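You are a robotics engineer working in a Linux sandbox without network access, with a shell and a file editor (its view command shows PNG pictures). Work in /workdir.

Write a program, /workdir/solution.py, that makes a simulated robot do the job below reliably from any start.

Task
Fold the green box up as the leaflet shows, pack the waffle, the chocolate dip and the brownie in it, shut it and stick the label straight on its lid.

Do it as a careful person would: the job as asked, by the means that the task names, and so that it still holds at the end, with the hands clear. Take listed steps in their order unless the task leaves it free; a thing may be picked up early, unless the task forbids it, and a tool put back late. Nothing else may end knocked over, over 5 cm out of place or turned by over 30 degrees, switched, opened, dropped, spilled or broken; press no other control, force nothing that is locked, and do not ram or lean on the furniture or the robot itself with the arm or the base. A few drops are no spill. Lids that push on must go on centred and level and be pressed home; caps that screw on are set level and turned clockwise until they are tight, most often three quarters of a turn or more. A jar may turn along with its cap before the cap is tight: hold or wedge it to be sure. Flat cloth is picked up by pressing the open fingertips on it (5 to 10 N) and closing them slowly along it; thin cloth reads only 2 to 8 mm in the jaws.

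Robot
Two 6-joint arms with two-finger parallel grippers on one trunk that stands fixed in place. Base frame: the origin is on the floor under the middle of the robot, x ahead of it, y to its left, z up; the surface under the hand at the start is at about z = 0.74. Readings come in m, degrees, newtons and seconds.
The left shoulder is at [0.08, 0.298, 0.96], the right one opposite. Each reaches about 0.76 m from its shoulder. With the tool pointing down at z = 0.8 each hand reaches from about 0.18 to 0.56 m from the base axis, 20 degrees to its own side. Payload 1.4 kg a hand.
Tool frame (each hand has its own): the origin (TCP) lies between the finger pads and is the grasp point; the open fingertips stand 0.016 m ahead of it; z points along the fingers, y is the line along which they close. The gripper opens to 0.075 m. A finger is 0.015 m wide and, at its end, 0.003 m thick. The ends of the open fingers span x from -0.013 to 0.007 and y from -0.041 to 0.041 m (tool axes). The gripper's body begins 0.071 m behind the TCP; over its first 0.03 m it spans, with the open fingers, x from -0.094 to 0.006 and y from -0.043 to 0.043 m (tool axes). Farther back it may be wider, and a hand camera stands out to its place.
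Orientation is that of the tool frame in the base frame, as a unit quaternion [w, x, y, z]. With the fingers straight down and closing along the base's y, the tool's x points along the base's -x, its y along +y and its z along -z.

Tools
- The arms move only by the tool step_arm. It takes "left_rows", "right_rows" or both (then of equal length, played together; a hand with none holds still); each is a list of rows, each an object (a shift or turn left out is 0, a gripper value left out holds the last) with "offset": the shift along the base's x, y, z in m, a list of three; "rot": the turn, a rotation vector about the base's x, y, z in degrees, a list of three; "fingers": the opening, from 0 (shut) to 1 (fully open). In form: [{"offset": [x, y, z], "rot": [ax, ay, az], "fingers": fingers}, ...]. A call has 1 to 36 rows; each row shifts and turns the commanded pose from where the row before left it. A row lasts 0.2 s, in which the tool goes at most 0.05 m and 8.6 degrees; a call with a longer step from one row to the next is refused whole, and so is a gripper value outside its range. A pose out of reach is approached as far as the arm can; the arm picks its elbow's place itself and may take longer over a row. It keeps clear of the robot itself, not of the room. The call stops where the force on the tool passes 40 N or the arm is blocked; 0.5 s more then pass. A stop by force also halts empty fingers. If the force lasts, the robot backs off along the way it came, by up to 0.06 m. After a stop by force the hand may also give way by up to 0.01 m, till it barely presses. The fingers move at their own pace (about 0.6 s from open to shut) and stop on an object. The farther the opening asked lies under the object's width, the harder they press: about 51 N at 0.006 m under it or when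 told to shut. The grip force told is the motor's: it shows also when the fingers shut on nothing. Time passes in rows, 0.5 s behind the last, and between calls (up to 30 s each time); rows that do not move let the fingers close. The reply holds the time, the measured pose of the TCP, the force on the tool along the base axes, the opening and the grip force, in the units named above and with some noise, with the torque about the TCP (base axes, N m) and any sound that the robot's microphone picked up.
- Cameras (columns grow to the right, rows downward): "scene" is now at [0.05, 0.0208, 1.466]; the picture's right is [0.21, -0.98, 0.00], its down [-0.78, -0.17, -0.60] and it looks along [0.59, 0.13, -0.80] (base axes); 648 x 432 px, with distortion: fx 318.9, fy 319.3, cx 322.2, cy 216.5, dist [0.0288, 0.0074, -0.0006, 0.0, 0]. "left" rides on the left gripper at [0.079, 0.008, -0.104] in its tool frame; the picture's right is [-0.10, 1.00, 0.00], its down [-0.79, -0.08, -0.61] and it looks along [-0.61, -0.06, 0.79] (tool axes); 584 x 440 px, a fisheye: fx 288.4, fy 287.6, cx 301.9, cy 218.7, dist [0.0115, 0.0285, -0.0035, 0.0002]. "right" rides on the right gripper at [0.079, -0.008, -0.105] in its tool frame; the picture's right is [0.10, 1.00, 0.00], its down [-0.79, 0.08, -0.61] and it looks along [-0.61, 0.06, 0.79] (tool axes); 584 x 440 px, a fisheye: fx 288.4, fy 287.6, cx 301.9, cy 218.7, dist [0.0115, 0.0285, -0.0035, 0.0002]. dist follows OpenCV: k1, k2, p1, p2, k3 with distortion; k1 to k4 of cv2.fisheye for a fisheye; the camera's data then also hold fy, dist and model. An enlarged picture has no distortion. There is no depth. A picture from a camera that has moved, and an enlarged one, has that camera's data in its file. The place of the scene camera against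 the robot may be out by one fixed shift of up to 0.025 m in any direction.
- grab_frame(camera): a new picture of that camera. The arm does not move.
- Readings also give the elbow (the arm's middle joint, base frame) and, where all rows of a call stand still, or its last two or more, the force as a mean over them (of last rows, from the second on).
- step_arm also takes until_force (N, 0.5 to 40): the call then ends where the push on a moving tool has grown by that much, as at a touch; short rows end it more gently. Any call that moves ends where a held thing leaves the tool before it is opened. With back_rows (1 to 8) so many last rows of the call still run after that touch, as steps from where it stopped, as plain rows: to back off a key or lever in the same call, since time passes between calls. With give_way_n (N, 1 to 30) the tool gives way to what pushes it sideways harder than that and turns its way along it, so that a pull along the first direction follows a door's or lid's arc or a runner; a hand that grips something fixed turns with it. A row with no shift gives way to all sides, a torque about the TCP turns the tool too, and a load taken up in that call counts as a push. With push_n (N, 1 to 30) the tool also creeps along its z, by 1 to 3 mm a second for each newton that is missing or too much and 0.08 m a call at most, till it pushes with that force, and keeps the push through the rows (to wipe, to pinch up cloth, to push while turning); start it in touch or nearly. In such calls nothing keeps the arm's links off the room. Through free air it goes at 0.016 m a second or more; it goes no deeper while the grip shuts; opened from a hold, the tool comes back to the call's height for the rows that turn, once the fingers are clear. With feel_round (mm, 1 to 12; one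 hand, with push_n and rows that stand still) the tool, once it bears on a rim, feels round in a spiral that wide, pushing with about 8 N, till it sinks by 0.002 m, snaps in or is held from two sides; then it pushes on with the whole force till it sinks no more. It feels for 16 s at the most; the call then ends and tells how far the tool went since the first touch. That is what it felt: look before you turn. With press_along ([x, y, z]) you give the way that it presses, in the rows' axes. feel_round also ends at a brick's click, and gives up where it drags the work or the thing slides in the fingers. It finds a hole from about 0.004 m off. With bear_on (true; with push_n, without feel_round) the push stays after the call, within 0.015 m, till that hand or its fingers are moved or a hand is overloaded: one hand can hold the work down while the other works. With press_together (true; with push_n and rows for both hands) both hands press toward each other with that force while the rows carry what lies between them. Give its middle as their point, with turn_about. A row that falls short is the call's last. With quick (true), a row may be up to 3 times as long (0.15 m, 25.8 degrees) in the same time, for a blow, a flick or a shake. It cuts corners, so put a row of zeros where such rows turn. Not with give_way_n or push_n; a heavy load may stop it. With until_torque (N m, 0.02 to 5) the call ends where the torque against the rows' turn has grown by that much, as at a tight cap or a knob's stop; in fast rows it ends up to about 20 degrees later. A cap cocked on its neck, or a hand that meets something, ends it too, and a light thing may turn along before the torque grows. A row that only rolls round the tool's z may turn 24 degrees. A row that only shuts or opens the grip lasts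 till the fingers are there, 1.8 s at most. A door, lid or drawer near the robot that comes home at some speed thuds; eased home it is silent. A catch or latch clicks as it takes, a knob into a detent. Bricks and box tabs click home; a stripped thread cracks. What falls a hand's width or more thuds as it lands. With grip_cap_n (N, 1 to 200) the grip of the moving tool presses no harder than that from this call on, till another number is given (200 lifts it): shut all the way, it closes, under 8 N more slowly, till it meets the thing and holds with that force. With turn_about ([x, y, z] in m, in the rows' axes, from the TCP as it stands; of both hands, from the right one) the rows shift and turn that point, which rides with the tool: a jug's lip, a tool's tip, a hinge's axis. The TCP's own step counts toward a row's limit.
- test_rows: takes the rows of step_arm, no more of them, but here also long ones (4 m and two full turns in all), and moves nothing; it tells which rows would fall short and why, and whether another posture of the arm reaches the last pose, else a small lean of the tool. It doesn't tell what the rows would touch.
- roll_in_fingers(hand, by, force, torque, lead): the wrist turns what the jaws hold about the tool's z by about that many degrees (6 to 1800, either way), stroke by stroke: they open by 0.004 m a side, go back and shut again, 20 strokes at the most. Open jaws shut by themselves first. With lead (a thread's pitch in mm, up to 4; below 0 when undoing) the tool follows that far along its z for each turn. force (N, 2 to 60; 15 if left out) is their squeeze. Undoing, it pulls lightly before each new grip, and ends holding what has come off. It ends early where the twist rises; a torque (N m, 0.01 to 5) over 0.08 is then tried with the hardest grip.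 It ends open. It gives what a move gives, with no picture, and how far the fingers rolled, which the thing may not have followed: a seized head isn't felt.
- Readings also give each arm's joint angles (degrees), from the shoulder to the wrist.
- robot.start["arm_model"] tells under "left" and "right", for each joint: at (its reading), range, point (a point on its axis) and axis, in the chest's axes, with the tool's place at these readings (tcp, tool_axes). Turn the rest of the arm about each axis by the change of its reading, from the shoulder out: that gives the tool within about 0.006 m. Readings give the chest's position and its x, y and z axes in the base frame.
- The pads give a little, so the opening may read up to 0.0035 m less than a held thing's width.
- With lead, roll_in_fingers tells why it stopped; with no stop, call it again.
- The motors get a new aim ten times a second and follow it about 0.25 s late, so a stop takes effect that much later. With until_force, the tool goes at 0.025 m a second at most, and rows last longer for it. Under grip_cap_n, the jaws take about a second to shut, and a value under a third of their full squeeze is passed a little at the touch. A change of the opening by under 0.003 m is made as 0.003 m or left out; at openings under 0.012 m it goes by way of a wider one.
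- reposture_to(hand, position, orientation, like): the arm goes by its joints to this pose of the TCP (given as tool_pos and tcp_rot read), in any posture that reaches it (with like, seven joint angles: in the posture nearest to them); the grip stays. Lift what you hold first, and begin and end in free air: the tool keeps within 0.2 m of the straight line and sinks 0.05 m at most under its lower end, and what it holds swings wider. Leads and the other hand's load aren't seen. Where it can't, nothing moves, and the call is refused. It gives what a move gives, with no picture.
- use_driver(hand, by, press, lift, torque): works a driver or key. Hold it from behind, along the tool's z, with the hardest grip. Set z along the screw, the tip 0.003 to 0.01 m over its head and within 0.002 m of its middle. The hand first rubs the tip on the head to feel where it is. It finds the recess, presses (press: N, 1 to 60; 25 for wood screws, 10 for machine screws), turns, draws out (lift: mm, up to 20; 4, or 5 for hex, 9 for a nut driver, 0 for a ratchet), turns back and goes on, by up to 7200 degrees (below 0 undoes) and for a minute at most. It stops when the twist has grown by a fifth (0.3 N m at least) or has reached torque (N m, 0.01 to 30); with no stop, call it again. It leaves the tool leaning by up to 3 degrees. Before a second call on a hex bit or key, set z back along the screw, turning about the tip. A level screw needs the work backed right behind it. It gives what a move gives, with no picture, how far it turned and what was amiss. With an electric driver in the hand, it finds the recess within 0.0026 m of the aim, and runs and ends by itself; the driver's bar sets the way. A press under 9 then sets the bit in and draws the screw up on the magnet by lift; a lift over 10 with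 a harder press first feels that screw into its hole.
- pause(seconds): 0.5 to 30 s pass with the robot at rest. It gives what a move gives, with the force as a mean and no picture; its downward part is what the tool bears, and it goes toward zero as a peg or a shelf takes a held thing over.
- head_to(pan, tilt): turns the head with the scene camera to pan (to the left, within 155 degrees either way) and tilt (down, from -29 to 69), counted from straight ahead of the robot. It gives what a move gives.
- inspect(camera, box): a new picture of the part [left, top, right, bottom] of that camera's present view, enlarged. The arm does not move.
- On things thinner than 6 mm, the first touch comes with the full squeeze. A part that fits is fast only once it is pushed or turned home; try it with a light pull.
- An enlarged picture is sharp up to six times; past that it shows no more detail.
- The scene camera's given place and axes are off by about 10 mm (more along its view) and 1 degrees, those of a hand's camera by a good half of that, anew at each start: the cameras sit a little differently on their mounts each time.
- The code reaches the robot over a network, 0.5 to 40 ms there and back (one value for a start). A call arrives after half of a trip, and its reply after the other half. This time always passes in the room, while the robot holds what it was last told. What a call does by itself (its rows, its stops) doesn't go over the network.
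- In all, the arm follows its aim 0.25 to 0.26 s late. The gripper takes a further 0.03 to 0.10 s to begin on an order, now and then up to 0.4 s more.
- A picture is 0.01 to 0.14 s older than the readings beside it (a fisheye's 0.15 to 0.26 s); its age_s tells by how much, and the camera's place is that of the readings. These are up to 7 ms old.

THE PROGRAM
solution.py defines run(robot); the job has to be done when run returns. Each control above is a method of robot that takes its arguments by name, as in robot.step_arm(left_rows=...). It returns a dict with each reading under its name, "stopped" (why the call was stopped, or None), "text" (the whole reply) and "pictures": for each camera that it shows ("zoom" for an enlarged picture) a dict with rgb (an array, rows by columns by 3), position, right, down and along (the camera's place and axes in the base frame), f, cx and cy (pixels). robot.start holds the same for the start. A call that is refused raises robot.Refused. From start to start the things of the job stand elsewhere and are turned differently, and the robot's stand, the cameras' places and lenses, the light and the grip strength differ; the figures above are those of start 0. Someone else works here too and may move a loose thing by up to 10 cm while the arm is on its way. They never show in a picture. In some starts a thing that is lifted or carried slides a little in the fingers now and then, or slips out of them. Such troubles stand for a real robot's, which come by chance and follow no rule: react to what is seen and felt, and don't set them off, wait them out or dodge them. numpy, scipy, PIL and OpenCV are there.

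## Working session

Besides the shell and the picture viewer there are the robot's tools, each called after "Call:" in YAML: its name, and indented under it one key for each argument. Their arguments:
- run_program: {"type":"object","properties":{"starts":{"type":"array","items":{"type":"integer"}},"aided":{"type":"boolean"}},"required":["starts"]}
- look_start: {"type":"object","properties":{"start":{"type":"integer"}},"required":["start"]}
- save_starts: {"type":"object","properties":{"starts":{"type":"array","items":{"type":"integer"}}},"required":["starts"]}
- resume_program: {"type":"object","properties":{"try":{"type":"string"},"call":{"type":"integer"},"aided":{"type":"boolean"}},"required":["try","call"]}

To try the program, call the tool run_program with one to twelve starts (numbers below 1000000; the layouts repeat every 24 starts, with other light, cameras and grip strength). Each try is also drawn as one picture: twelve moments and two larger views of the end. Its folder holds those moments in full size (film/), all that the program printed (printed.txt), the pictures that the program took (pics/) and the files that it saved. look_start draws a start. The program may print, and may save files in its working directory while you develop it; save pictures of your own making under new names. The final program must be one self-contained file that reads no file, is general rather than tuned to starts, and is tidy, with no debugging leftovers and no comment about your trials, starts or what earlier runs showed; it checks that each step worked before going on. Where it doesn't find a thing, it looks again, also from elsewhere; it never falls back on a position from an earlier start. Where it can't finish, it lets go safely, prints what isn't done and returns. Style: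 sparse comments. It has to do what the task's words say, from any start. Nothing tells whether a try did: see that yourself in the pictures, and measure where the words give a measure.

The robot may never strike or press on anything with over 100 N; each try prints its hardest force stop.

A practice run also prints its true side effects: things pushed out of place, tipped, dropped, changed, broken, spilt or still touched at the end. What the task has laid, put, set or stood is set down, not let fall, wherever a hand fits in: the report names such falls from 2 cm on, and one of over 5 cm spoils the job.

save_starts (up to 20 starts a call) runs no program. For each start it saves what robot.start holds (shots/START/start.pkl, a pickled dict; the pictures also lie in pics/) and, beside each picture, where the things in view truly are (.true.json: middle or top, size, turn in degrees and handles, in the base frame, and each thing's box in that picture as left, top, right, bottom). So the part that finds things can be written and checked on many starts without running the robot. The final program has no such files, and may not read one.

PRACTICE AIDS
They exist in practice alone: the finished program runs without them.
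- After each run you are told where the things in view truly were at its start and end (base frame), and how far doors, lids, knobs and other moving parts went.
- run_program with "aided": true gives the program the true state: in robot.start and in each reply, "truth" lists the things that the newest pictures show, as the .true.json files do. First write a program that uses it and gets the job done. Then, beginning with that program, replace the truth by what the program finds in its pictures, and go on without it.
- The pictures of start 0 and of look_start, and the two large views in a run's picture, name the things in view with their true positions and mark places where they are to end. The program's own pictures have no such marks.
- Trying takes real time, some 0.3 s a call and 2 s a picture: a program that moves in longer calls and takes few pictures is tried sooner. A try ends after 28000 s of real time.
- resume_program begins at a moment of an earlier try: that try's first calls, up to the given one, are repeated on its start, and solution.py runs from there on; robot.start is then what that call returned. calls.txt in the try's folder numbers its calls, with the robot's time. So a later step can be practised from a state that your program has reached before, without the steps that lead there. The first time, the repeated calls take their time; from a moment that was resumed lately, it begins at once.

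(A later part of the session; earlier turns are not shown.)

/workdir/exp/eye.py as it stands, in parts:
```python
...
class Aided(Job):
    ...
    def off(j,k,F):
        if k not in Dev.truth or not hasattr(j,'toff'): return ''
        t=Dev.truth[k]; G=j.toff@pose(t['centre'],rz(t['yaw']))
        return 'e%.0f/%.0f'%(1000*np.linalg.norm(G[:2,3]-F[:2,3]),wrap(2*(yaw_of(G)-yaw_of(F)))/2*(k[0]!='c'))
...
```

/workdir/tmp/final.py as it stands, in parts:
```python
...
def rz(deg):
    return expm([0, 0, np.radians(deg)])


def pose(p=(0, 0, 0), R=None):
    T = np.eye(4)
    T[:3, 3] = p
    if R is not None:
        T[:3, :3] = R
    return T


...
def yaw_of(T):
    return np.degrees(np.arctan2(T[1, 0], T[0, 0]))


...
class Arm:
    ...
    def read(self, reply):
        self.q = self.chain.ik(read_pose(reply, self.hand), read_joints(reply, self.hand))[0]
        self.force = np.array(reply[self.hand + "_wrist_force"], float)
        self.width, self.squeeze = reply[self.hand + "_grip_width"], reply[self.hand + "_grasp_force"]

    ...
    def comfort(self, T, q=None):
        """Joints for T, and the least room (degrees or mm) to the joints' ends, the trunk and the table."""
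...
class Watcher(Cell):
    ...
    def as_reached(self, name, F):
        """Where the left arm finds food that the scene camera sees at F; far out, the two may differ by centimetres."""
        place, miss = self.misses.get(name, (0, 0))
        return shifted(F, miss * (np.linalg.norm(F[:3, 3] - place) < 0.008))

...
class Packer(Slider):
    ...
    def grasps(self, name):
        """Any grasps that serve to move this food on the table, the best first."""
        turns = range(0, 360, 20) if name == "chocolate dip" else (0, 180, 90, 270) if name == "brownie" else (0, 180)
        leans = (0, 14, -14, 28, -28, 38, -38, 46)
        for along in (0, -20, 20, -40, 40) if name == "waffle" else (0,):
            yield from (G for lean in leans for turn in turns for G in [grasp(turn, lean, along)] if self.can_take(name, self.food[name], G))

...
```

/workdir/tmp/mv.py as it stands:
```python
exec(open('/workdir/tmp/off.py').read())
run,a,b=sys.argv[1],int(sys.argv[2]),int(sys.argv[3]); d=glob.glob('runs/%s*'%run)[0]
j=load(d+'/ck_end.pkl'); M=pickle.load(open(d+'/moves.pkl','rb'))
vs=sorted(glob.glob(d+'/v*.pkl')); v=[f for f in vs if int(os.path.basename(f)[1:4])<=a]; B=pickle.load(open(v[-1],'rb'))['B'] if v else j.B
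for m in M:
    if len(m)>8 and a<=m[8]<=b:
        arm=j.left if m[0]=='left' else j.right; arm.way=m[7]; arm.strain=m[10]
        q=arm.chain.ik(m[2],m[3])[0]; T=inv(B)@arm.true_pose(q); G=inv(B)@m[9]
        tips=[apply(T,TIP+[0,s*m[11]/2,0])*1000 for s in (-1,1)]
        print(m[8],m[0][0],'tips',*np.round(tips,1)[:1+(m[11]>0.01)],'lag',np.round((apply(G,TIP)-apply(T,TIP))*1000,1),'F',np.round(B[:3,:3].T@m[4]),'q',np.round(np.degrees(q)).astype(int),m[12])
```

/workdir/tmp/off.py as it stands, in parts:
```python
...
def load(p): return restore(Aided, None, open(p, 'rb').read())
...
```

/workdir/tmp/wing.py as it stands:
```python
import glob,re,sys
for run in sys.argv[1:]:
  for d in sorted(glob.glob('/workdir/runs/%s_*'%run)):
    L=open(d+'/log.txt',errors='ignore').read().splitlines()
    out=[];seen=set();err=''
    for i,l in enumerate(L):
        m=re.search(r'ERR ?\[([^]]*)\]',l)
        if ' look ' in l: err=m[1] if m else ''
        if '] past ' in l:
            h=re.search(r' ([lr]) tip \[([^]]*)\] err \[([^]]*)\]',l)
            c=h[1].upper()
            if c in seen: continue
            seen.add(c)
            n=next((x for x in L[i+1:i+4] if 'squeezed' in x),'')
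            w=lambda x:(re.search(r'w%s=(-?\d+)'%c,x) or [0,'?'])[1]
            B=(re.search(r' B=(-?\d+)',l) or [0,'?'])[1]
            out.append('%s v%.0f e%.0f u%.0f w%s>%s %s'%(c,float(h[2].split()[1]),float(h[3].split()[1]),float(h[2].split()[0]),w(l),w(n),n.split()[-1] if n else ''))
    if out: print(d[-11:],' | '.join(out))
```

```bash
cd /workdir && for d in runs/086_start* runs/087_start*; do awk -v n=$(basename $d) '/== /{step=$3} /TEXT (left|right) r/{k=$3" "$5" "$6" "$7" "$8" "$9; if (!(step k in seen)) {seen[step k]=1; order[++m]=step k; first[step k]=$1}; c[step k]++; lab[step k]=step" "k} END{for(i=1;i<=m;i++) print n, first[order[i]], lab[order[i]], c[order[i]]}' $d/log.txt; done | cut -c1-120; grep -h "aim " runs/087_start*/log.txt | awk '{print $NF}' | sort -n | tr '\n' ' '
```

```text
086_start76 [734] stick_label left meet the other arm; 0.006 1
086_start76 [735] stick_label left meet the other arm; 0.014 1
086_start76 [736] stick_label left meet the other arm; 0.019 1
086_start76 [737] stick_label left meet the other arm; 0.024 1
086_start76 [738] stick_label left meet the other arm; 0.029 1
086_start76 [739] stick_label left meet the other arm; 0.034 1
086_start76 [740] stick_label left meet the other arm; 0.039 1
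086_start76 [741] stick_label left meet the other arm; 0.017 1
086_start76 [742] stick_label left meet the other arm; 0.042 1
086_start76 [743] stick_label left meet the other arm; 0.025 4
086_start76 [744] stick_label left meet the other arm; 0.026 3
086_start77 [419] turn_for_packing left meet the robot's body; 0.007 1
086_start78 [275] fold_right right meet the other arm; 0.005 1
086_start78 [353] lock_sides right the arm can't take that 1
086_start78 [455] turn_for_packing left meet the robot's body; 0.003 1
086_start79 [358] fold_right right meet the other arm; 0.023 1
086_start80 [388] turn_for_packing left meet the robot's body; 0.009 1
086_start80 [389] turn_for_packing left meet the robot's body; 0.03 1
086_start80 [521] pack_food right joint 4 at its end 4
086_start80 [612] fold_wings right meet the robot's body; 0.015 1
086_start81 [112] arrange left the arm can't take that 1
086_start81 [158] fold_left left joint 4 at its end 1
086_start81 [432] pack_food left joint 4 at its end 1
086_start81 [445] pack_food left the arm can't take that 2
086_start82 [535] fold_wings right the arm can't take that 2
086_start83 [568] shut_lid right joint 4 at its end 1
086_start84 [350] lock_sides right meet the other arm; 0.003 1
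086_start84 [351] lock_sides right meet the other arm; 0.006 1
086_start84 [352] lock_sides right meet the other arm; 0.008 2
086_start84 [353] lock_sides right meet the other arm; 0.01 1
086_start84 [355] lock_sides right meet the other arm; 0.018 1
086_start84 [356] lock_sides right meet the other arm; 0.011 1
086_start85 [390] lock_sides right meet the other arm; 0.003 1
086_start85 [392] lock_sides left meet the other arm; 0.021 1
086_start85 [393] lock_sides left meet the other arm; 0.025 1
086_start85 [454] turn_for_packing left meet the robot's body; 0.011 1
086_start85 [593] pack_food left the arm can't take that 9
086_start85 [682] pack_food left joint 4 at its end 1
086_start87 [446] turn_for_packing left meet the robot's body; 0.004 1
087_start104 [327] lock_sides right meet the other arm; 0.003 1
087_start104 [328] lock_sides right meet the other arm; 0.007 1
087_start104 [329] lock_sides right meet the other arm; 0.008 2
087_start104 [330] lock_sides right meet the other arm; 0.011 1
087_start104 [332] lock_sides right meet the other arm; 0.02 1
087_start104 [333] lock_sides right meet the other arm; 0.013 1
087_start107 [376] turn_for_packing left meet the robot's body; 0.003 1
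087_start107 [623] shut_lid right joint 4 at its end 4
087_start107 [625] shut_lid right the arm can't take that 2
087_start88 [421] lock_sides right the arm can't take that 1
087_start88 [497] pack_food left the arm can't take that 1
087_start88 [775] stick_label left meet the other arm; 0.006 1
087_start88 [776] stick_label right meet the other arm; 0.022 2
087_start88 [777] stick_label right meet the other arm; 0.021 1
087_start88 [778] stick_label right meet the other arm; 0.02 2
087_start88 [779] stick_label right meet the other arm; 0.016 1
087_start88 [782] stick_label right meet the other arm; 0.025 1
087_start88 [783] stick_label right meet the other arm; 0.028 3
087_start88 [784] stick_label right meet the other arm; 0.031 3
087_start88 [785] stick_label right meet the other arm; 0.032 1
087_start88 [786] stick_label right meet the other arm; 0.035 7
087_start88 [787] stick_label right meet the other arm; 0.039 2
087_start88 [788] stick_label right meet the other arm; 0.004 3
087_start88 [789] stick_label right meet the other arm; 0.005 3
087_start88 [792] stick_label right meet the other arm; 0.042 1
087_start88 [797] stick_label right meet the other arm; 0.034 3
087_start88 [807] stick_label right meet the other arm; 0.019 1
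087_start88 [808] stick_label right meet the other arm; 0.041 1
087_start88 [812] stick_label right meet the other arm; 0.03 1
087_start88 [814] stick_label right meet the other arm; 0.029 1
087_start88 [815] stick_label left meet the other arm; 0.034 8
087_start88 [818] stick_label left meet the other arm; 0.035 1
087_start90 [49] arrange left the arm can't take that 9
087_start90 [783] stick_label left meet the other arm; 0.008 2
087_start90 [784] stick_label left meet the other arm; 0.017 1
087_start90 [785] stick_label left meet the other arm; 0.022 1
087_start90 [786] stick_label left meet the other arm; 0.027 1
087_start90 [787] stick_label left meet the other arm; 0.03 4
087_start90 [788] stick_label left meet the other arm; 0.035 1
087_start90 [789] stick_label left meet the other arm; 0.04 1
087_start90 [790] stick_label left meet the other arm; 0.025 1
087_start90 [791] stick_label left meet the other arm; 0.024 1
087_start90 [792] stick_label left meet the other arm; 0.049 1
087_start90 [793] stick_label left meet the other arm; 0.029 2
087_start90 [797] stick_label left meet the other arm; 0.028 1
087_start91 [382] turn_for_packing left meet the robot's body; 0.02 1
087_start92 [304] lock_sides right meet the other arm; 0.003 1
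087_start92 [563] fold_wings right meet the robot's body; 0.01 1
087_start92 [564] fold_wings right meet the robot's body; 0.032 2
087_start92 [565] fold_wings right meet the robot's body; 0.028 8
087_start92 [568] fold_wings right meet the robot's body; 0.029 2
087_start92 [574] fold_wings right meet the robot's body; 0.025 1
087_start92 [575] fold_wings right meet the robot's body; 0.031 2
087_start92 [576] fold_wings right meet the robot's body; 0.03 3
087_start93 [677] shut_lid right joint 4 at its end 7
087_start94 [380] turn_for_packing left meet the robot's body; 0.012 1
087_start94 [381] turn_for_packing left meet the robot's body; 0.035 1
0.1 0.11 0.11 0.15 0.16 0.17 0.17 0.19 0.24 0.25 0.26 0.27 0.28 0.31 0.35 0.37 0.41 0.46 0.5 0.53 0.56 0.6 0.61 0.64 0.71 0.73 0.85 0.96 1.04 1.36 1.47 1.48 1.58 1.61 1.75 1.84 1.85 1.85 1.95 2.1 2.89 3.03 3.07 4.94 
```

```bash
cd /workdir && cut -c1-190 runs/087_start99/log.txt | grep -v CKPT | head -60; cat src/57_layout.py src/55_slide.py
```

```text
[0] == get_bearings cpu 1
[41] sights [9, 9]
[43] toff [ 3.2 -1.5  0. ] 0.5
[43] look  [324, 1] -80   1868/73 
[43] table 0.21 0.65
[43] == survey cpu 6
[44] look  [326, 2] -80   1869/72 
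[45] survey w[607, 266],102 e1/-5 c[375, 325],-2 e3/-0 b[274, 310],25 e3/-2 l[323, -371],-101 e4/1 packed
[45] == choose_place cpu 7
[45] places [422.  50.] [473.  30.] [438.  20.]
[45] == arrange cpu 11
[47] close waffle 0.71 [ 1.  0. -2.] -4.6
[50] look  [325, 2] -80   1865/75 
[51] survey w[608, 265],101 e1/-5 c[374, 326],0 e2/-0 b[274, 310],25 e3/-2 l[323, -371],-101 e4/1 packed
[53] close waffle 0.69 [ 0.  1. -0.] -4.2
[56] look  [326, 2] -80   1867/73 
[57] survey w[608, 266],102 e1/-5 c[374, 325],-1 e2/-0 b[274, 310],25 e3/-3 l[323, -371],-101 e4/1 packed
[59] close waffle 0.71 [1. 1. 0.] -4.4
[62] look  [326, 2] -80   1867/73 
[63] survey w[607, 266],102 e1/-5 c[375, 326],0 e2/-0 b[274, 310],25 e3/-2 l[323, -371],-101 e4/1 packed
[65] close waffle 0.69 [-1.  0.  1.] -4.5
[68] look  [325, 2] -80   1868/73 
[69] survey w[607, 266],102 e1/-5 c[375, 325],0 e2/-0 b[274, 310],25 e3/-2 l[323, -371],-101 e4/1 packed
[71] close waffle 0.72 [ 0. -0.  0.] -4.3
[74] look  [325, 2] -80   1876/65 
[75] survey w[608, 265],102 e1/-5 c[375, 325],-2 e3/-0 b[274, 310],25 e3/-3 l[323, -371],-101 e4/1 packed
[77] close waffle 0.68 [-2. -0. -1.] -4.2
[80] look  [326, 2] -80   1872/68 
[81] survey w[608, 266],102 e1/-5 c[375, 325],-0 e2/-0 b[274, 310],25 e3/-2 l[323, -371],-101 e4/1 packed
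[83] close waffle 0.70 [ 3.  0. -1.] -4.4
[86] look  [326, 2] -80   1868/72 
[87] survey w[608, 266],102 e1/-5 c[375, 325],-1 e3/-0 b[274, 309],25 e3/-3 l[323, -371],-101 e4/1 packed
[89] close waffle 0.68 [-0. -1.  1.] -4.2
[92] look  [326, 2] -80   1877/63 
[93] survey w[608, 266],102 e2/-5 c[374, 325],-1 e3/-0 b[274, 309],24 e3/-2 l[323, -371],-101 e4/1 packed
[95] close waffle 0.69 [-1.  1.  1.] -4.7
[98] look  [325, 2] -80   1867/73 
[99] survey w[608, 266],102 e2/-5 c[375, 325],-1 e3/-0 b[274, 310],25 e3/-2 l[323, -371],-101 e4/1 packed
[101] close waffle 0.68 [-2. -1. -2.] -4.8
[104] look  [326, 2] -80   1855/86 
[105] survey w[608, 266],102 e2/-5 c[375, 325],-2 e3/-0 b[273, 310],25 e3/-2 l[323, -371],-101 e4/1 packed
[107] close waffle 0.71 [3. 2. 1.] -4.7
[110] look  [325, 2] -80   1868/72 
[111] survey w[608, 266],102 e2/-5 c[374, 326],0 e2/-0 b[274, 309],24 e3/-2 l[323, -371],-101 e4/1 packed
[113] close waffle 0.69 [-3. -0. -3.] -4.5
[116] look  [325, 2] -80   1881/60 
[117] survey w[608, 266],102 e2/-5 c[374, 325],-1 e3/-0 b[274, 310],25 e3/-2 l[323, -371],-101 e4/1 packed
[119] close waffle 0.71 [1. 0. 0.] -4.4
[122] look  [325, 2] -80   1864/77 
[123] survey w[608, 266],102 e1/-5 c[374, 326],-0 e2/-0 b[274, 309],25 e3/-3 l[323, -371],-101 e4/1 packed
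[125] close waffle 0.71 [1. 0. 1.] -4.7
[128] look  [325, 2] -80   1877/63 
[129] survey w[608, 266],102 e2/-5 c[374, 325],-1 e3/-0 b[274, 310],25 e3/-2 l[323, -371],-101 e4/1 packed
[131] close waffle 0.68 [-0. -0.  1.] -4.7
[134] look  [325, 2] -80   1873/68 
[135] survey w[608, 266],102 e2/-5 c[375, 325],-2 e3/-0 b[274, 310],25 e3/-2 l[323, -371],-101 e4/1 packed
[137] close waffle 0.69 [-1. -0.  0.] -4.7
[140] look  [325, 2] -80   1876/64 
[141] survey w[608, 266],102 e2/-5 c[375, 325],-1 e3/-0 b[273, 310],25 e3/-2 l[323, -371],-101 e4/1 packed
[143] close waffle 0.70 [ 0. -0. -6.] -4.7
# ---------------------------------------------------------------- making room

BLANK = np.r_[EDGE_POINT[EDGE_OPEN][::2], grid(np.arange(-0.2, 0.21, 0.04), (-0.03, 0.01, 0.04)),
              grid(np.arange(-0.12, 0.13, 0.04), np.arange(-0.1, 0.23, 0.04))]


def elbow_room(side, wide):
    """Where the fingers work beside the flat blank, in the box frame."""
    return np.r_[grid(side * np.arange(0.24, 0.245 + wide + 0.005, 0.005), np.arange(-0.015, 0.095, 0.015)),
                 grid(side * np.arange(0.15, 0.165 + wide, 0.01), np.arange(-0.15, 0.18, 0.02))]


class Arranger(Packer):
    def choose_place(self):
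        """Where the box is folded, packed and shut: lid away from the robot, and far enough from the feeder."""
        x = max(0.422, self.table_front + 0.07)
        for y in np.arange(0.05, 0.22, 0.005):
            self.place = pose([x, y, TABLE + CARD], rz(-90))
            if (self.to_feeder(apply(self.place, elbow_room(1, 0.048))).min() > 0
                    and self.to_feeder(apply(self.place, BLANK)).min() > 0.02):
                break
        y = max(0.02, apply(self.feeder, patch(FEEDER, 1))[:, 1].max() + 0.16)
        places = [pose([max(0.438, x) + dx, y, TABLE + CARD], rz(-90)) for dx in (0, 0.015, -0.012, 0.03)]
        self.last_place = next((B for B in places if self.label_plans(B)), places[0])
        self.packing_place = pose([min(self.last_place[0, 3] + 0.035, 0.485), y + 0.01, TABLE + CARD], rz(-66 + 110 * (y - 0.02)))
        self.open_box = cKDTree(box_points(self.packing_place, UPRIGHT))
        note("places", *(np.round(B[:2, 3] * 1000) for B in (self.place, self.packing_place, self.last_place)))

    def slide_route(self):
        """Poses that take the blank to its place: to a spot with room, round, and on."""
        start, goal = (np.r_[apply(T, HUB)[:2], yaw_of(T)] for T in (self.B, self.place))
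        turn = wrap(goal[2] - start[2])
        now = apply(self.B, BLANK)
        room = min(0.02, self.to_feeder(now).min() - 0.002)
        farthest = max(now[:, 0].max(), apply(self.place, BLANK)[:, 0].max()) + 0.012
        best = np.inf, None
        for by in (turn, turn - 360 * np.sign(turn))[:1 + (abs(turn) > 100)]:
            end = np.r_[goal[:2], start[2] + by]
            routes = [[start, end]] + [[start, (x, y, start[2] + early * by), (x, y, end[2]), end] for early in (0, 0.3)
                                       for x in goal[0] + np.array([-0.03, 0, 0.03]) for y in np.arange(-0.04, 0.22, 0.025)]
            for route in routes:
                stops = [pose([x, y, TABLE + CARD], rz(yaw)) @ pose(-HUB) for a, b in zip(route, route[1:])
                         for x, y, yaw in np.linspace(a, b, int(np.linalg.norm(np.subtract(b, a) * [50, 50, 0.15])) + 2)[1:]]
                swept = np.array([apply(T, BLANK) for T in stops])
                cost = (len(stops) + 4000 * max(0, room - self.to_feeder(swept).min())
                        + 3000 * max(0, swept[..., 0].max() - farthest) + 100 * swept[..., 1].max())
                if cost < best[0]:
                    best = cost, stops
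        return best[1]

    def needed(self, route):
        return np.concatenate([apply(T, BLANK) for T in route]
                              + [apply(self.place, elbow_room(-1, 0.022)), apply(self.packing_place, patch(mm(260, 200), 0.03))])

    def arrange(self):
        """Slides the blank to its place, with the food out of its way and where it can be picked up later."""
        self.tried, moves = np.zeros(len(SPOTS)), dict.fromkeys(FOOD, 0)
        for _ in range(30):
            if len(self.food) < len(FOOD):
                self.survey()
                continue
            route = self.slide_route()
            taken = self.needed(route)
            blocking = [name for name, F in self.food.items() if distance(F, FOOD[name], taken).min() < 0.005]
            d, a = gap(self.B, self.place)
            placed = d < 0.009 and a < 3
            if placed and not blocking:
                blocking = [name for name, F in self.food.items() if not self.packing(name, F) and moves[name] < 3]
            if blocking:
                name = max(blocking, key=lambda name: self.food[name][1, 3])
                moves[name] += 1
                self.trying(self.move_aside, name, np.r_[taken, apply(self.B, BLANK)])
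                self.park([self.left])
                self.survey()
            elif not placed:
                turned = np.cumsum([gap(A, B)[1] for A, B in zip([self.B] + route, route)])
                stage = [T for T, by in zip(route, turned) if by <= turned[-1] / (turned[-1] // 62 + 1) + 3]
                self.trying(self.drag, self.drag_paths(stage))
                self.park()
                self.B = find_blank(self.scene())
                self.survey()
            else:
                return
        raise Trouble("the flat box can't be brought to a place for folding" if len(self.food) == len(FOOD) else "some food was not found")
# ---------------------------------------------------------------- sliding the blank

HUB = mm(0, 45, 0)
# Near the panels' corners the table holds the blank least against a fingertip that presses on it.
SPOTS = mm(*[(s * u, v, 0) for s in (-1, 1) for u, v in (
    (88, -117), (90, -61), (90, 61), (82, 130), (76, 249), (175, 46), (175, -46), (128, 92), (128, -92), (120, 195))])


class Slider(Watcher):
    def to_feeder(self, P):
        return np.minimum(distance(self.feeder, FEEDER, P), distance(self.feeder @ LABEL_ON_FEEDER, LABEL, P))

    def pressing(self, arm, point):
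        ahead = np.interp(point[0], [0.31, 0.42], [-0.25, 0.1])
        return arm.eased(tool(point, (ahead, 0.3 * arm.side, -1), (-1, 0, 0)), np.array([0, -1.0, 0]))

    def drag_paths(self, route):
        """The hands' paths for two spots of the blank, well apart, that they can follow along this route."""
        tracks = np.array([apply(B, SPOTS) for B in [self.B] + through(self.B, route, 0.01, 3)])
        P = box_points(np.eye(4), self.angles)
        crowded = (np.linalg.norm((P[P[:, 2] > 0.008, None] - SPOTS)[..., :2], axis=-1) < 0.06).any(0)
        costs = []
        for arm in self.arms:
            reach = np.linalg.norm(tracks[..., :2] - arm.chain.points[0, :2], axis=-1)
            costs.append((np.maximum(reach - 0.43, 0) + 5 * np.maximum(max(0.31, self.table_front + 0.025) - tracks[..., 0], 0)
                          + 5 * np.maximum(0.1 - self.to_feeder(tracks), 0)).max(0) + self.tried + crowded)
        apart = tracks[:, :, None] - tracks[:, None]
        cost = (costs[0][:, None] + costs[1] + 3 * np.maximum(0.15 - apart[..., 1].min(0), 0)
                - 0.3 * np.minimum(np.linalg.norm(apart[0], axis=-1), 0.3))
        chosen = list(np.unravel_index(cost.argmin(), cost.shape))
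        self.tried[chosen] += 0.008
        return {arm: [self.pressing(arm, point) for point in tracks[:, k]] for arm, k in zip(self.arms, chosen)}

    def drag(self, paths):
        """Presses two fingertips on the card and takes them along these paths."""
        first = {arm: path[0] for arm, path in paths.items()}
        self.play({arm: self.transit(arm, lifted(arm.goal, 0.1), raised(T, 0.1)) + [raised(T, 0.06), raised(T, 0.025)]
                   for arm, T in first.items()}, 0.0, grip_cap_n=200)
        self.go(first, step=0.006)
        down = np.array([0, 0, -12.0])
        self.bear({arm: down for arm in self.arms}, 3)
        start = {arm: -arm.lag * [1, 1, 0] for arm in self.arms}
        lead = dict(start)
        count = len(paths[self.left])
        for k in [*range(1, count, 6), *[count - 1] * 3]:
            self.play({arm: [shifted(T, lead[arm]) for T in path[k:k + 6]] + [shifted(path[k:k + 6][-1], lead[arm])] for arm, path in paths.items()},
                      loads={arm: down + 3.5 * unit(apply(path[k], TIP) - apply(path[k - 1], TIP)) for arm, path in paths.items()})
            late = {arm: (arm.lag - lead[arm] + start[arm]) * [1, 1, 0] for arm in self.arms}
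            self.trace("dragged %s" % np.round([1000 * np.linalg.norm(v) for v in late.values()]))
            lead = {arm: np.clip(lead[arm] + 0.8 * late[arm], -0.03, 0.03) for arm in self.arms}
            worst = max(np.linalg.norm(v) for v in late.values())
            if worst > 0.042 or k + 6 >= count and worst < 0.003:
                break
        self.play({arm: [arm.T] * 3 + [raised(arm.T, dz) for dz in (0.01, 0.03)] for arm in self.arms},
                  loads={arm: np.zeros(3) for arm in self.arms})
```

```bash
cd /workdir && cat src/56_food.py
```

```text
# ---------------------------------------------------------------- food

GENTLE = 3.5


def grasp(turn, lean, along=0):
    """The hand in a thing's frame: jaws across its width at turn 0, leaning toward the camera's side."""
    low = 3 + 7 * abs(np.sin(np.radians(lean)))
    return pose(R=rz(turn)) @ tool(mm(along + (9 - low) * tan(lean), 0, low), (tan(lean), 0, -1), (-1, 0, 0))


def span(name, G):
    return FOOD[name][int(abs(G[1, 1]) > 0.7)]


class Packer(Slider):
    def can_take(self, name, F, G):
        """Whether the left hand can go to this grasp, clear of the box and with its open fingers clear of the other food."""
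        fingers = apply(F @ G, grid((-0.02, 0, 0.008), (-0.043, -0.035, 0.035, 0.043)) + TIP)
        if any(distance(P, FOOD[other], fingers).min() < 0.003 for other, P in self.food.items() if other != name):
            return False
        q, ease = self.left.comfort(self.as_reached(name, F) @ G)
        return ease > 2 and min(self.left.room(q, box).min() for box in (self.obstacles(), self.open_box)) > 0.004

    def packing(self, name, F):
        """A grasp for this food at F, and the hand's pose in the box frame that sets it down; None if there is none.

        The hand has to lean toward the box's front, so that its wrist stays off the upright lid."""
        if name == "waffle":
            tilted = pose(mm(-10, 27, 0)) @ hinge(mm(0, -28, 0), (1, 0, 0), np.radians(18))
            choices = [(grasp(turn, lean), tilted @ grasp(0, lean)) for lean in (12, 20, 4) for turn in (0, 180)]
        elif name == "brownie":
            choices = [(grasp(turn, lean), pose(mm(-36, -16, 0), rz(90)) @ grasp(0, lean)) for lean in (17, 21) for turn in (90, 270)]
        else:
            tilted = pose(mm(44, -19, 0)) @ hinge(mm(-22, 0, 0), (0, -1, 0), np.radians(7)) @ pose(R=rz(90))
            ahead = np.degrees(np.arctan2(F[1, 3] - 0.3, F[0, 3] - 0.06)) - yaw_of(F)
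            choices = [(grasp(ahead + turn, lean), tilted @ grasp(0, lean)) for lean in (17, 21) for turn in (0, -30, 30, -60, 60, -90, 90)]
        return next(((G, T) for G, T in choices if self.can_take(name, F, G)), None)

    def grasps(self, name):
        """Any grasps that serve to move this food on the table, the best first."""
        turns = range(0, 360, 20) if name == "chocolate dip" else (0, 180, 90, 270) if name == "brownie" else (0, 180)
        leans = (0, 14, -14, 28, -28, 38, -38, 46)
        for along in (0, -20, 20, -40, 40) if name == "waffle" else (0,):
            yield from (G for lean in leans for turn in turns for G in [grasp(turn, lean, along)] if self.can_take(name, self.food[name], G))

    def free_places(self, name, taken):
        """Places on the table for this food that are clear of the points `taken`, the nearest first."""
        now, size = self.food[name], FOOD[name]
        others = [apply(F, patch(FOOD[other] + 0.02)) for other, F in self.food.items() if other != name]
        taken = np.concatenate([taken] + others)
        places = [pose([x, y, TABLE], rz(yaw_of(now) + turn)) for turn in range(-90, 91, 30)
                  for x in np.arange(self.table_front + 0.04, 0.6, 0.02) for y in np.arange(0.15, 0.56, 0.02)]
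        for F in sorted(places, key=lambda F: gap(F, now) @ np.array([1, 0.001]) + 0.5 * abs(F[0, 3] - 0.42)):
            x, y, _ = apply(F, patch(size, 1)).T
            if x.min() > self.table_front + 0.015 and y.max() < self.table_left - 0.025 and distance(F, size, taken).min() > 0.016:
                yield F

    def has_food(self):
        return self.left.width > 0.025

    def take_up(self, name, G):
        """Looks again from just above, then grips; False if the food isn't in the jaws."""
        arm = self.left
        self.approach(arm, raised(self.as_reached(name, self.food[name]) @ G, 0.04), 1.0, tolerance=None)
        F = self.look_closely(name)
        if F is None or arm.comfort(F @ G)[1] < -4:
            return False
        T = F @ G
        self.go({arm: raised(T, 0.026)}, tolerance=0.002)
        self.go({arm: [raised(T, 0.004)]}, step=0.005, tolerance=0.0015)
        if arm.lag[2] < -0.005:
            return False
        self.go({arm: [raised(T, -0.005)] * 2}, step=0.003)
        T = raised(T, np.clip(0.003 - 0.005 - arm.lag[2], -0.002, 0.006))
        self.go({arm: T}, step=0.003, tolerance=0.0025)
        self.grip(arm, 0.0, grip_cap_n=GENTLE)
        self.trace("gripped " + name, arm)
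        if self.has_food() and arm.width < span(name, G) + 0.006:
            arm.cargo = apply(inv(G), patch(FOOD[name] - 0.016, 0.02) + mm(0, 0, 9))
            self.go({arm: raised(arm.goal, 0.03)}, step=0.01)
            return True
        self.grip(arm, 1.0)
        return False

    def carry(self, path, clear):
        """Carries the food over to the first of these poses of the hand, and slowly through the others."""
        arm = self.left
        self.play({arm: self.transit(arm, lifted(arm.goal, clear), lifted(path[0], clear))})
        self.settle([arm], 0.002)
        for T in path:
            if not self.has_food() or np.linalg.norm(arm.lag) > 0.015:
                raise Stopped("the food has slipped out or met something")
            self.go({arm: T}, step=0.012 if T is path[0] else 0.005, tolerance=0.002)

    def set_down(self, name, G, path, clear, opening):
        """Lets the food go at the end of this path; if it can't get there, where it was taken from."""
        arm = self.left
        try:
            self.carry(path, clear)
        except Trouble:
            if self.has_food():
                T = self.as_reached(name, self.food[name]) @ G
                self.carry([raised(T, 0.02), T], clear)
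            raise
        finally:
            arm.cargo = arm.cargo[:0]
        self.trace("set down", arm)
        self.grip(arm, min(1.0, (arm.width + opening) / OPEN))

    def move_aside(self, name, taken):
        """Moves food to a free place, if possible one from which it can be packed."""
        grasps = list(islice(self.grasps(name), 6))
        if not grasps:
            return self.pull_in(name, taken)
        places = list(islice(((F, G) for F in self.free_places(name, taken) for G in islice((G for G in grasps if self.can_take(name, F, G)), 1)), 150))
        if not places:
            raise Trouble("there is no free place for the %s" % name)
        F, G = next((found for errors in ((0.018, -0.012), (0,)) for found in places
                     if all(self.packing(name, shifted(found[0], [dx, 0, 0])) for dx in errors)), places[0])
        if self.take_up(name, G):
            T = shifted(F @ G, self.misses[name][1] * max(0, 1 - gap(F, self.food[name])[0] / 0.2))
            self.set_down(name, G, [raised(T, 0.02), T], 0.04, OPEN)
            self.food[name] = F
        self.go({self.left: raised(self.left.goal, 0.05)}, step=0.012)

    def pull_in(self, name, taken):
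        """Draws food that is too far off for a grasp toward the robot, with a fingertip lightly on its top."""
        arm, size = self.left, FOOD[name]
        shoulder = np.r_[arm.chain.points[0, :2], TABLE + size[2]]

        def touch(F):
            spots = apply(F, patch(np.maximum(size - [0.045, 0.036, 0], 0.002), 1) + [0, 0, size[2]])
            spot = min(spots, key=lambda p: np.linalg.norm(p - shoulder))
            out = unit(spot - shoulder)
            poses = [tool(spot, out * tan(lean) - [0, 0, 1], -out) @ pose(mm(-6, 0, 0)) for lean in range(20, 55, 2)]
            return next((T for T in poses if arm.comfort(T)[1] > 2), poses[-1]), spot

        T, spot = touch(self.as_reached(name, self.food[name]))
        way = np.array([0.5, max(spot[1], self.place[1, 3] + 0.27), spot[2]]) - spot
        lane = np.concatenate([apply(shifted(self.food[name], k * way), patch(size + 0.03)) for k in np.linspace(0, 1.2, 9)])
        for other, F in self.food.items():
            if other != name and distance(F, FOOD[other], lane).min() < 0 and next(self.grasps(other), None) is not None:
                return self.move_aside(other, np.r_[taken, lane])
        self.approach(arm, raised(T, 0.03), 0.0, clear=0.06, tolerance=None)
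        F = self.look_closely(name)
        if F is not None:
            T, _ = touch(F)
            self.go({arm: raised(T, 0.008)}, step=0.008, tolerance=0.002)
            self.go({arm: T}, step=0.003, loads={arm: [0, 0, -2]})
            self.trace("touch", arm)
            self.go({arm: shifted(T, 0.1 * way)}, step=0.006, loads={arm: 1.5 * unit(way) - [0, 0, 2]})
            self.go({arm: shifted(T, way)}, step=0.01)
            self.trace("pulled", arm)
        self.go({arm: raised(arm.T, 0.05)}, step=0.012, loads={arm: np.zeros(3)})

    def pack(self, name):
        """Lowers the food in front of its place, then pushes it back, which leaves room for the tuck flap."""
        arm = self.left
        G, T = self.packing(name, self.food[name])
        if not self.take_up(name, G):
            return
        T = self.B @ T
        if name == "waffle":
            self.set_down(name, G, [shifted(T, self.force(0, v, z) / 1000) for v, z in ((-20, 80), (-5, 22), (0, 0))], 0.095, 0.008)
            self.play({arm: [shifted(T, self.force(0, -0.002, 0.004))] * 2})
            self.grip(arm, (FOOD[name][1] - 0.006) / OPEN, grip_cap_n=GENTLE)
            self.trace("pushed", arm)
            self.grip(arm, (FOOD[name][1] + 0.004) / OPEN)
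        else:
            path = [shifted(T, self.force(0, v, z) / 1000) for v, z in ((-3, 75), (-11, 26), (-10, 4), (0, 1))]
            self.set_down(name, G, path, 0.095, span(name, G) + 0.008 - arm.width)
        self.packed.add(name)
        self.go({arm: [shifted(arm.goal, -0.02 * T[:3, 2]), raised(shifted(arm.goal, -0.04 * T[:3, 2]), 0.06)]}, step=0.012)
```

```bash
cd /workdir && grep -n "def trace_close" -A14 exp/eye.py; cat > tmp/t99.py <<'E'
exec(open('/workdir/tmp/off.py').read())
j=load('runs/087_start99/ck_end.pkl')
j.adrift=set()
name='waffle'
F=j.food[name]; print(F[:3,3], yaw_of(F), j.misses)
for G in islice(j.grasps(name),6):
    R=j.as_reached(name,F)
    out=[]
    for a in (0,-4.6,4.6):
        q,e=j.left.comfort(R@pose(R=rz(a))@G); out.append((round(e,1), np.round(np.degrees(q))))
    print(np.round(G[:3,3]*1000), np.round(G[:3,2],2), *out)
E
OMP_NUM_THREADS=1 python3 tmp/t99.py; sed -n 1,60p runs/087_start99/calls.txt | sed -n 44,54p | cut -c1-200
```

```text
33:    def trace_close(j,view,name,step,F):
34-        G=j.label if name=='label' else j.as_reached(name,j.food[name])
35-        note('close',name,'%.2f'%step,np.round((F[:3,3]-G[:3,3])*1000),'%.1f'%wrap(yaw_of(F)-yaw_of(G))); record(j,view,'close '+name,guess=G)
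36-    def trace_top(j,view,x):
37-        note('top %.2f'%x,things_line()); record(j,view,'top')
38-def experiment(j):
39-    j.attempt=0
40-    try:
41-        for name in STEPS[STEPS.index(globals().get('FROM','get_bearings')):STEPS.index(globals().get('TO','stick_label'))+1]:
42-            note('==',name,'cpu %.0f'%time.process_time()); getattr(j,name)(); ckpt(j,name)
43-        note('DONE')
44-    except Trouble as e: note('TROUBLE',e,re.findall(r', in (\w+)',traceback.format_exc())); j.give_up()
45-    if j.B is not None: snap(j,'end',TALL,arms=[]); note('things',things_line())
[0.6 0.3 0.7] 101.89264958922028 {'waffle': (array([0.6, 0.3, 0.7]), array([-0.,  0.,  0.]))}
[ 3.  0. 20.] [-0.2  0.  -1. ] (np.float64(4.6), array([-5., 79., 32., 68., 76., 94.])) (np.float64(-11.5), array([-5., 86., 15., 77., 76., 90.])) (np.float64(14.0), array([-5., 74., 41., 62., 76., 99.]))
[ 6.  0. 20.] [-0.5  0.  -0.9] (np.float64(8.9), array([-9., 79., 36., 63., 62., 91.])) (np.float64(-12.3), array([-9., 88., 19., 74., 62., 86.])) (np.float64(20.8), array([-9., 73., 48., 55., 62., 96.]))
[ 9. -0. 20.] [-0.6  0.  -0.8] (np.float64(9.5), array([ -4.,  75.,  37.,  62.,  52., -83.])) (np.float64(-13.5), array([ -4.,  87.,  14.,  77.,  52., -89.])) (np.float64(19.3), array([ -4.,  71.,  46.,  53.,  53., -77.]))
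[ 9.  0. 20.] [-0.6  0.  -0.8] (np.float64(7.2), array([-11.,  83.,  34.,  63.,  52.,  88.])) (np.float64(-16.6), array([-11.,  95.,   8.,  80.,  52.,  82.])) (np.float64(15.0), array([-11.,  75.,  49.,  51.,  52.,  94.]))
[11. -0. 19.] [-0.7  0.  -0.7] (np.float64(12.1), array([ -6.,  75.,  39.,  60.,  44., -85.])) (np.float64(-13.5), array([ -6.,  88.,  14.,  78.,  44., -91.])) (np.float64(12.4), array([ -6.,  70.,  51.,  49.,  45., -78.]))
[26. -0. 20.] [-0.5  0.  -0.9] (np.float64(4.5), array([ -3.,  77.,  32.,  67.,  62., -82.])) (np.float64(-11.6), array([ -3.,  85.,  15.,  77.,  62., -88.])) (np.float64(13.9), array([ -2.,  72.,  41.,  60.,  63., -77.]))
44 52.3 s inspect
45 52.5 s grab_frame
46 72.0 s step_arm
47 72.0 s grab_frame
48 73.8 s step_arm
49 77.3 s step_arm
50 77.3 s inspect
51 77.5 s grab_frame
52 94.4 s step_arm
53 94.5 s grab_frame
54 96.1 s step_arm
```

```bash
cd /workdir && python3 tmp/mv.py 087_start92 499 526 | cut -c1-200; python3 tmp/wing.py 086; grep -n "def turn_box" -A28 src/60_fold.py
```

```text
499 l tips [-92.2 -19.8  45.3] lag [ 0.8 -0.5  0.6] F [-0.  0.  0.] q [ 38  29 119  10 124  48]  oF1
500 l tips [-106.7  -17.6   45.5] lag [ 3.7  1.7 -0.1] F [ 2. -0.  4.] q [ 32  23 131 -10 109  21]  oF1
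501 l tips [-102.   -16.7   46.3] lag [-1.   0.6 -0.9] F [-3. -2.  6.] q [ 32  23 131 -10 108  19]  oF0
502 l tips [-103.   -17.2   45.4] lag [-0.   1.2  0. ] F [-1. -2. 22.] q [ 32  23 132 -11 108  19]  oF0
504 r tips [181.3 -26.7 158. ] [167.7 -57.6 158.6] lag [-6.5  1.4  2.9] F [ 1. -1.  1.] q [  4  37  79  55  36 -82]  oF22
505 r tips [138.  -11.1 131.8] [125.1 -42.2 132.1] lag [-1.4  1.9  0.9] F [0. 0. 1.] q [ 10  38  85  41  36 -73]  oF21
506 r tips [138.5  -8.3 128.8] [125.  -39.2 129. ] lag [-1.7 -1.   3.9] F [2. 3. 1.] q [ 10  38  86  39  36 -71]  oF22
507 r tips [135.3  -8.3 130.1] [122.1 -39.3 130.3] lag [ 1.4 -0.9  2.6] F [-1. -0. -2.] q [ 11  37  86  39  36 -72]  oF20
508 r tips [136.3 -11.  129.9] [123.2 -42.1 130.2] lag [0.4 1.8 2.7] F [ 0.  1. -2.] q [ 10  37  85  40  36 -73]  oF21
509 r tips [135.8  -8.  133.8] [122.9 -39.1 133.8] lag [ 0.7 -1.2 -1. ] F [-1.  1. -1.] q [ 10  38  85  41  36 -73]  oF22
510 r tips [128.8 -23.1 136.1] lag [ 1.7 -0.6 -3.3] F [-0.  2. -0.] q [ 10  37  85  41  35 -73]  oF22
511 r tips [ 89.3 -35.2 136.4] lag [-2.2 -2.9 -3.3] F [ 1. -2.  1.] q [ 44  24 109   7 135  42] wR=102 oF21
512 r tips [109.  -41.9 136.1] lag [-0.3 -0.7 -3.2] F [-1.  3.  0.] q [ 27  12 130 -21  88  -2] wR=58 oF21
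513 r tips [123.9 -39.9 136. ] [ 90.9 -44.3 136.3] lag [ 0.2 -0.6 -3.2] F [-1.  3. -0.] q [ 27  12 130 -21  88  -2] wR=51 oF21
514 r tips [130.  -79.8 170.9] [ 97.  -84.2 171.2] lag [-0.2 -5.5 -6.7] F [-0.  1. -1.] q [ 27  -1 137 -16  87  -2]  oF24
515 r tips [ 387.9 -406.7  232.7] [ 365.2 -382.4  232.8] lag [-3.2 -3.9 -0.9] F [-3. -1. -1.] q [-40   5  98  76  90 -17]  oF22
517 r tips [176.1  -4.3 133.4] [149.  -67.  131.6] lag [-5.   0.2  0.2] F [ 1. -1.  1.] q [  6  37  86  44  36 -79]  oF22
518 r tips [171.6  -3.  132.7] [144.9 -65.8 130.8] lag [-0.7 -1.   0.9] F [2. 3. 0.] q [  7  37  86  43  35 -79]  oF21
519 l tips [-100.2  -16.6   46.7] lag [-2.8  0.5 -1.3] F [-5. -4. 22.] q [ 32  23 132 -11 107  19] wR=76 oF4
519 r tips [128.8  14.6 132.4] [102.6 -48.4 130.7] lag [ 0.6 -0.7  1.4] F [ 3.  2. -1.] q [ 13  37  87  35  37 -69] wR=76 oF23
520 l tips [-126.5  -49.7    8.6] lag [23.4 33.5 36.7] F [2. 2. 9.] q [ 32  26 134  -6 104  21] iL=93 tL=88 wR=51 F=87 oF4
520 r tips [ 99.2  40.4 145.7] [ 75.7 -15.8 139.5] lag [ -5.1 -15.2  -9.4] F [ 1. -4. -1.] q [ 17  37  86  26  39 -63] iL=93 tL=88 wR=51 F=87 oF10
521 l tips [-126.5  -49.5    8.8] lag [23.3 33.4 36.5] F [1. 1. 4.] q [ 32  26 133  -6 104  21]  oF5
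521 r tips [ 91.5  16.  129.7] [ 75.5 -21.2 127.9] lag [-5.8 -6.   4.3] F [ 2.  5. -1.] q [ 17  37  89  25  39 -61]  oF5
522 l tips [-126.8  -48.6    8.9] lag [23.7 32.5 36.4] F [2. 1. 4.] q [ 32  26 133  -6 104  21]  oF4
522 r tips [ 84.4  -3.4 125. ] [ 76.6 -21.3 125. ] lag [-3.2  2.8  8.1] F [ 1.  4. -0.] q [ 17  36  90  27  39 -61]  oF5
523 r tips [ 82.8  -7.6 124.5] [ 77.5 -19.9 124.6] lag [-2.9  4.3  8.6] F [ 1.  3. -3.] q [ 17  36  89  28  39 -61]  oF4
524 r tips [ 94.8  20.  124.3] [ 65.  -48.9 124.8] lag [-2.6  4.9  8.5] F [ 1.  2. -1.] q [ 17  36  89  28  39 -61] lid=3 oF6
525 r tips [159.5 -34.7 129.8] [ 129.7 -103.5  128.7] lag [-1.3  0.6  2.7] F [-2. -3.  0.] q [  7  30  99  38  36 -77]  oF7
526 r tips [ 401.6 -421.9  231. ] [ 349.7 -367.8  231.6] lag [-2.3 -3.5  1.3] F [-2. -1. -2.] q [-41   5  98  76  89 -18]  oF8
086_start76 R v59 e-8 u62 w132>161 w12 | L v60 e-5 u-61 w136>163 w12
086_start77 R v53 e-9 u62 w127>161 w12 | L v54 e-8 u-60 w130>119 w53
086_start78 R v50 e-14 u63 w125>104 w58
086_start80 R v48 e-15 u60 w126>165 w12
086_start81 R v56 e-8 u63 w128>160 w12 | L v46 e-17 u-62 w125>111 w56
086_start82 R v51 e-13 u62 w125>106 w58
086_start83 R v52 e-12 u61 w126>162 w13 | L v54 e-9 u-63 w129>166 w10
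086_start84 R v55 e-9 u61 w130>162 w12 | L v53 e-10 u-62 w128>119 w53
086_start86 R v60 e-8 u62 w135>163 w12 | L v60 e-7 u-65 w132>160 w12
086_start87 R v56 e-9 u63 w128>162 w12 | L v53 e-8 u-63 w127>162 w12
69:    def turn_box(self, arm, goal):
70-        """Slides the box to `goal` by the wall that this hand holds."""
71-        held = inv(self.B) @ arm.T
72-        self.play({arm: [arm.T] * 2}, loads={arm: [0, 0, -3]})
73-        self.go({arm: [B @ held for B in line(self.B, goal, 0.012, 5)]}, tolerance=0.003)
74-        self.B = arm.T @ inv(held)
75-
76-    def let_go(self, arm, up=0.11):
77-        self.bear({arm: np.zeros(3)}, 3)
78-        self.go({arm: raised(arm.goal, up)})
79-
80-    def edge_stroke(self, arm, crease, v, edge, stages):
81-        """Catches a side flap's edge with one pad and takes it through stages of (places, inward force).
82-
83-        Places are counted outward and up from the crease. At first only friction lifts the edge."""
84-        s, holder, (x, z) = arm.side, self.other(arm), edge
85-        hold, harder = holder.load.copy(), self.attempt % 3
86-        least = np.clip(np.degrees((self.to_feeder(apply(self.B, mm(s * 242, v, 0))) - 0.048) / OPEN), 1, 6 - 5 * (self.attempt % 4 == 3))
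87-
88-        def pad(x, z):
89-            return arm.eased(self.at((s * (crease + x), v, z), (-s * tan(np.interp(x, [110, 135], [7, least])), 0, -1),
90-                                     finger=(s, 0, 0)), self.B[:3, 0])
91-
92-        def push(points, newtons, step, down=0):
93-            inward = self.force(-s * newtons, 0, 0)
94-            self.go({arm: [pad(*p) for p in points]}, step=step,
95-                    loads={arm: inward - [0, 0, down], holder: hold - 0.45 * inward})
96-
97-        if z < 16:
```

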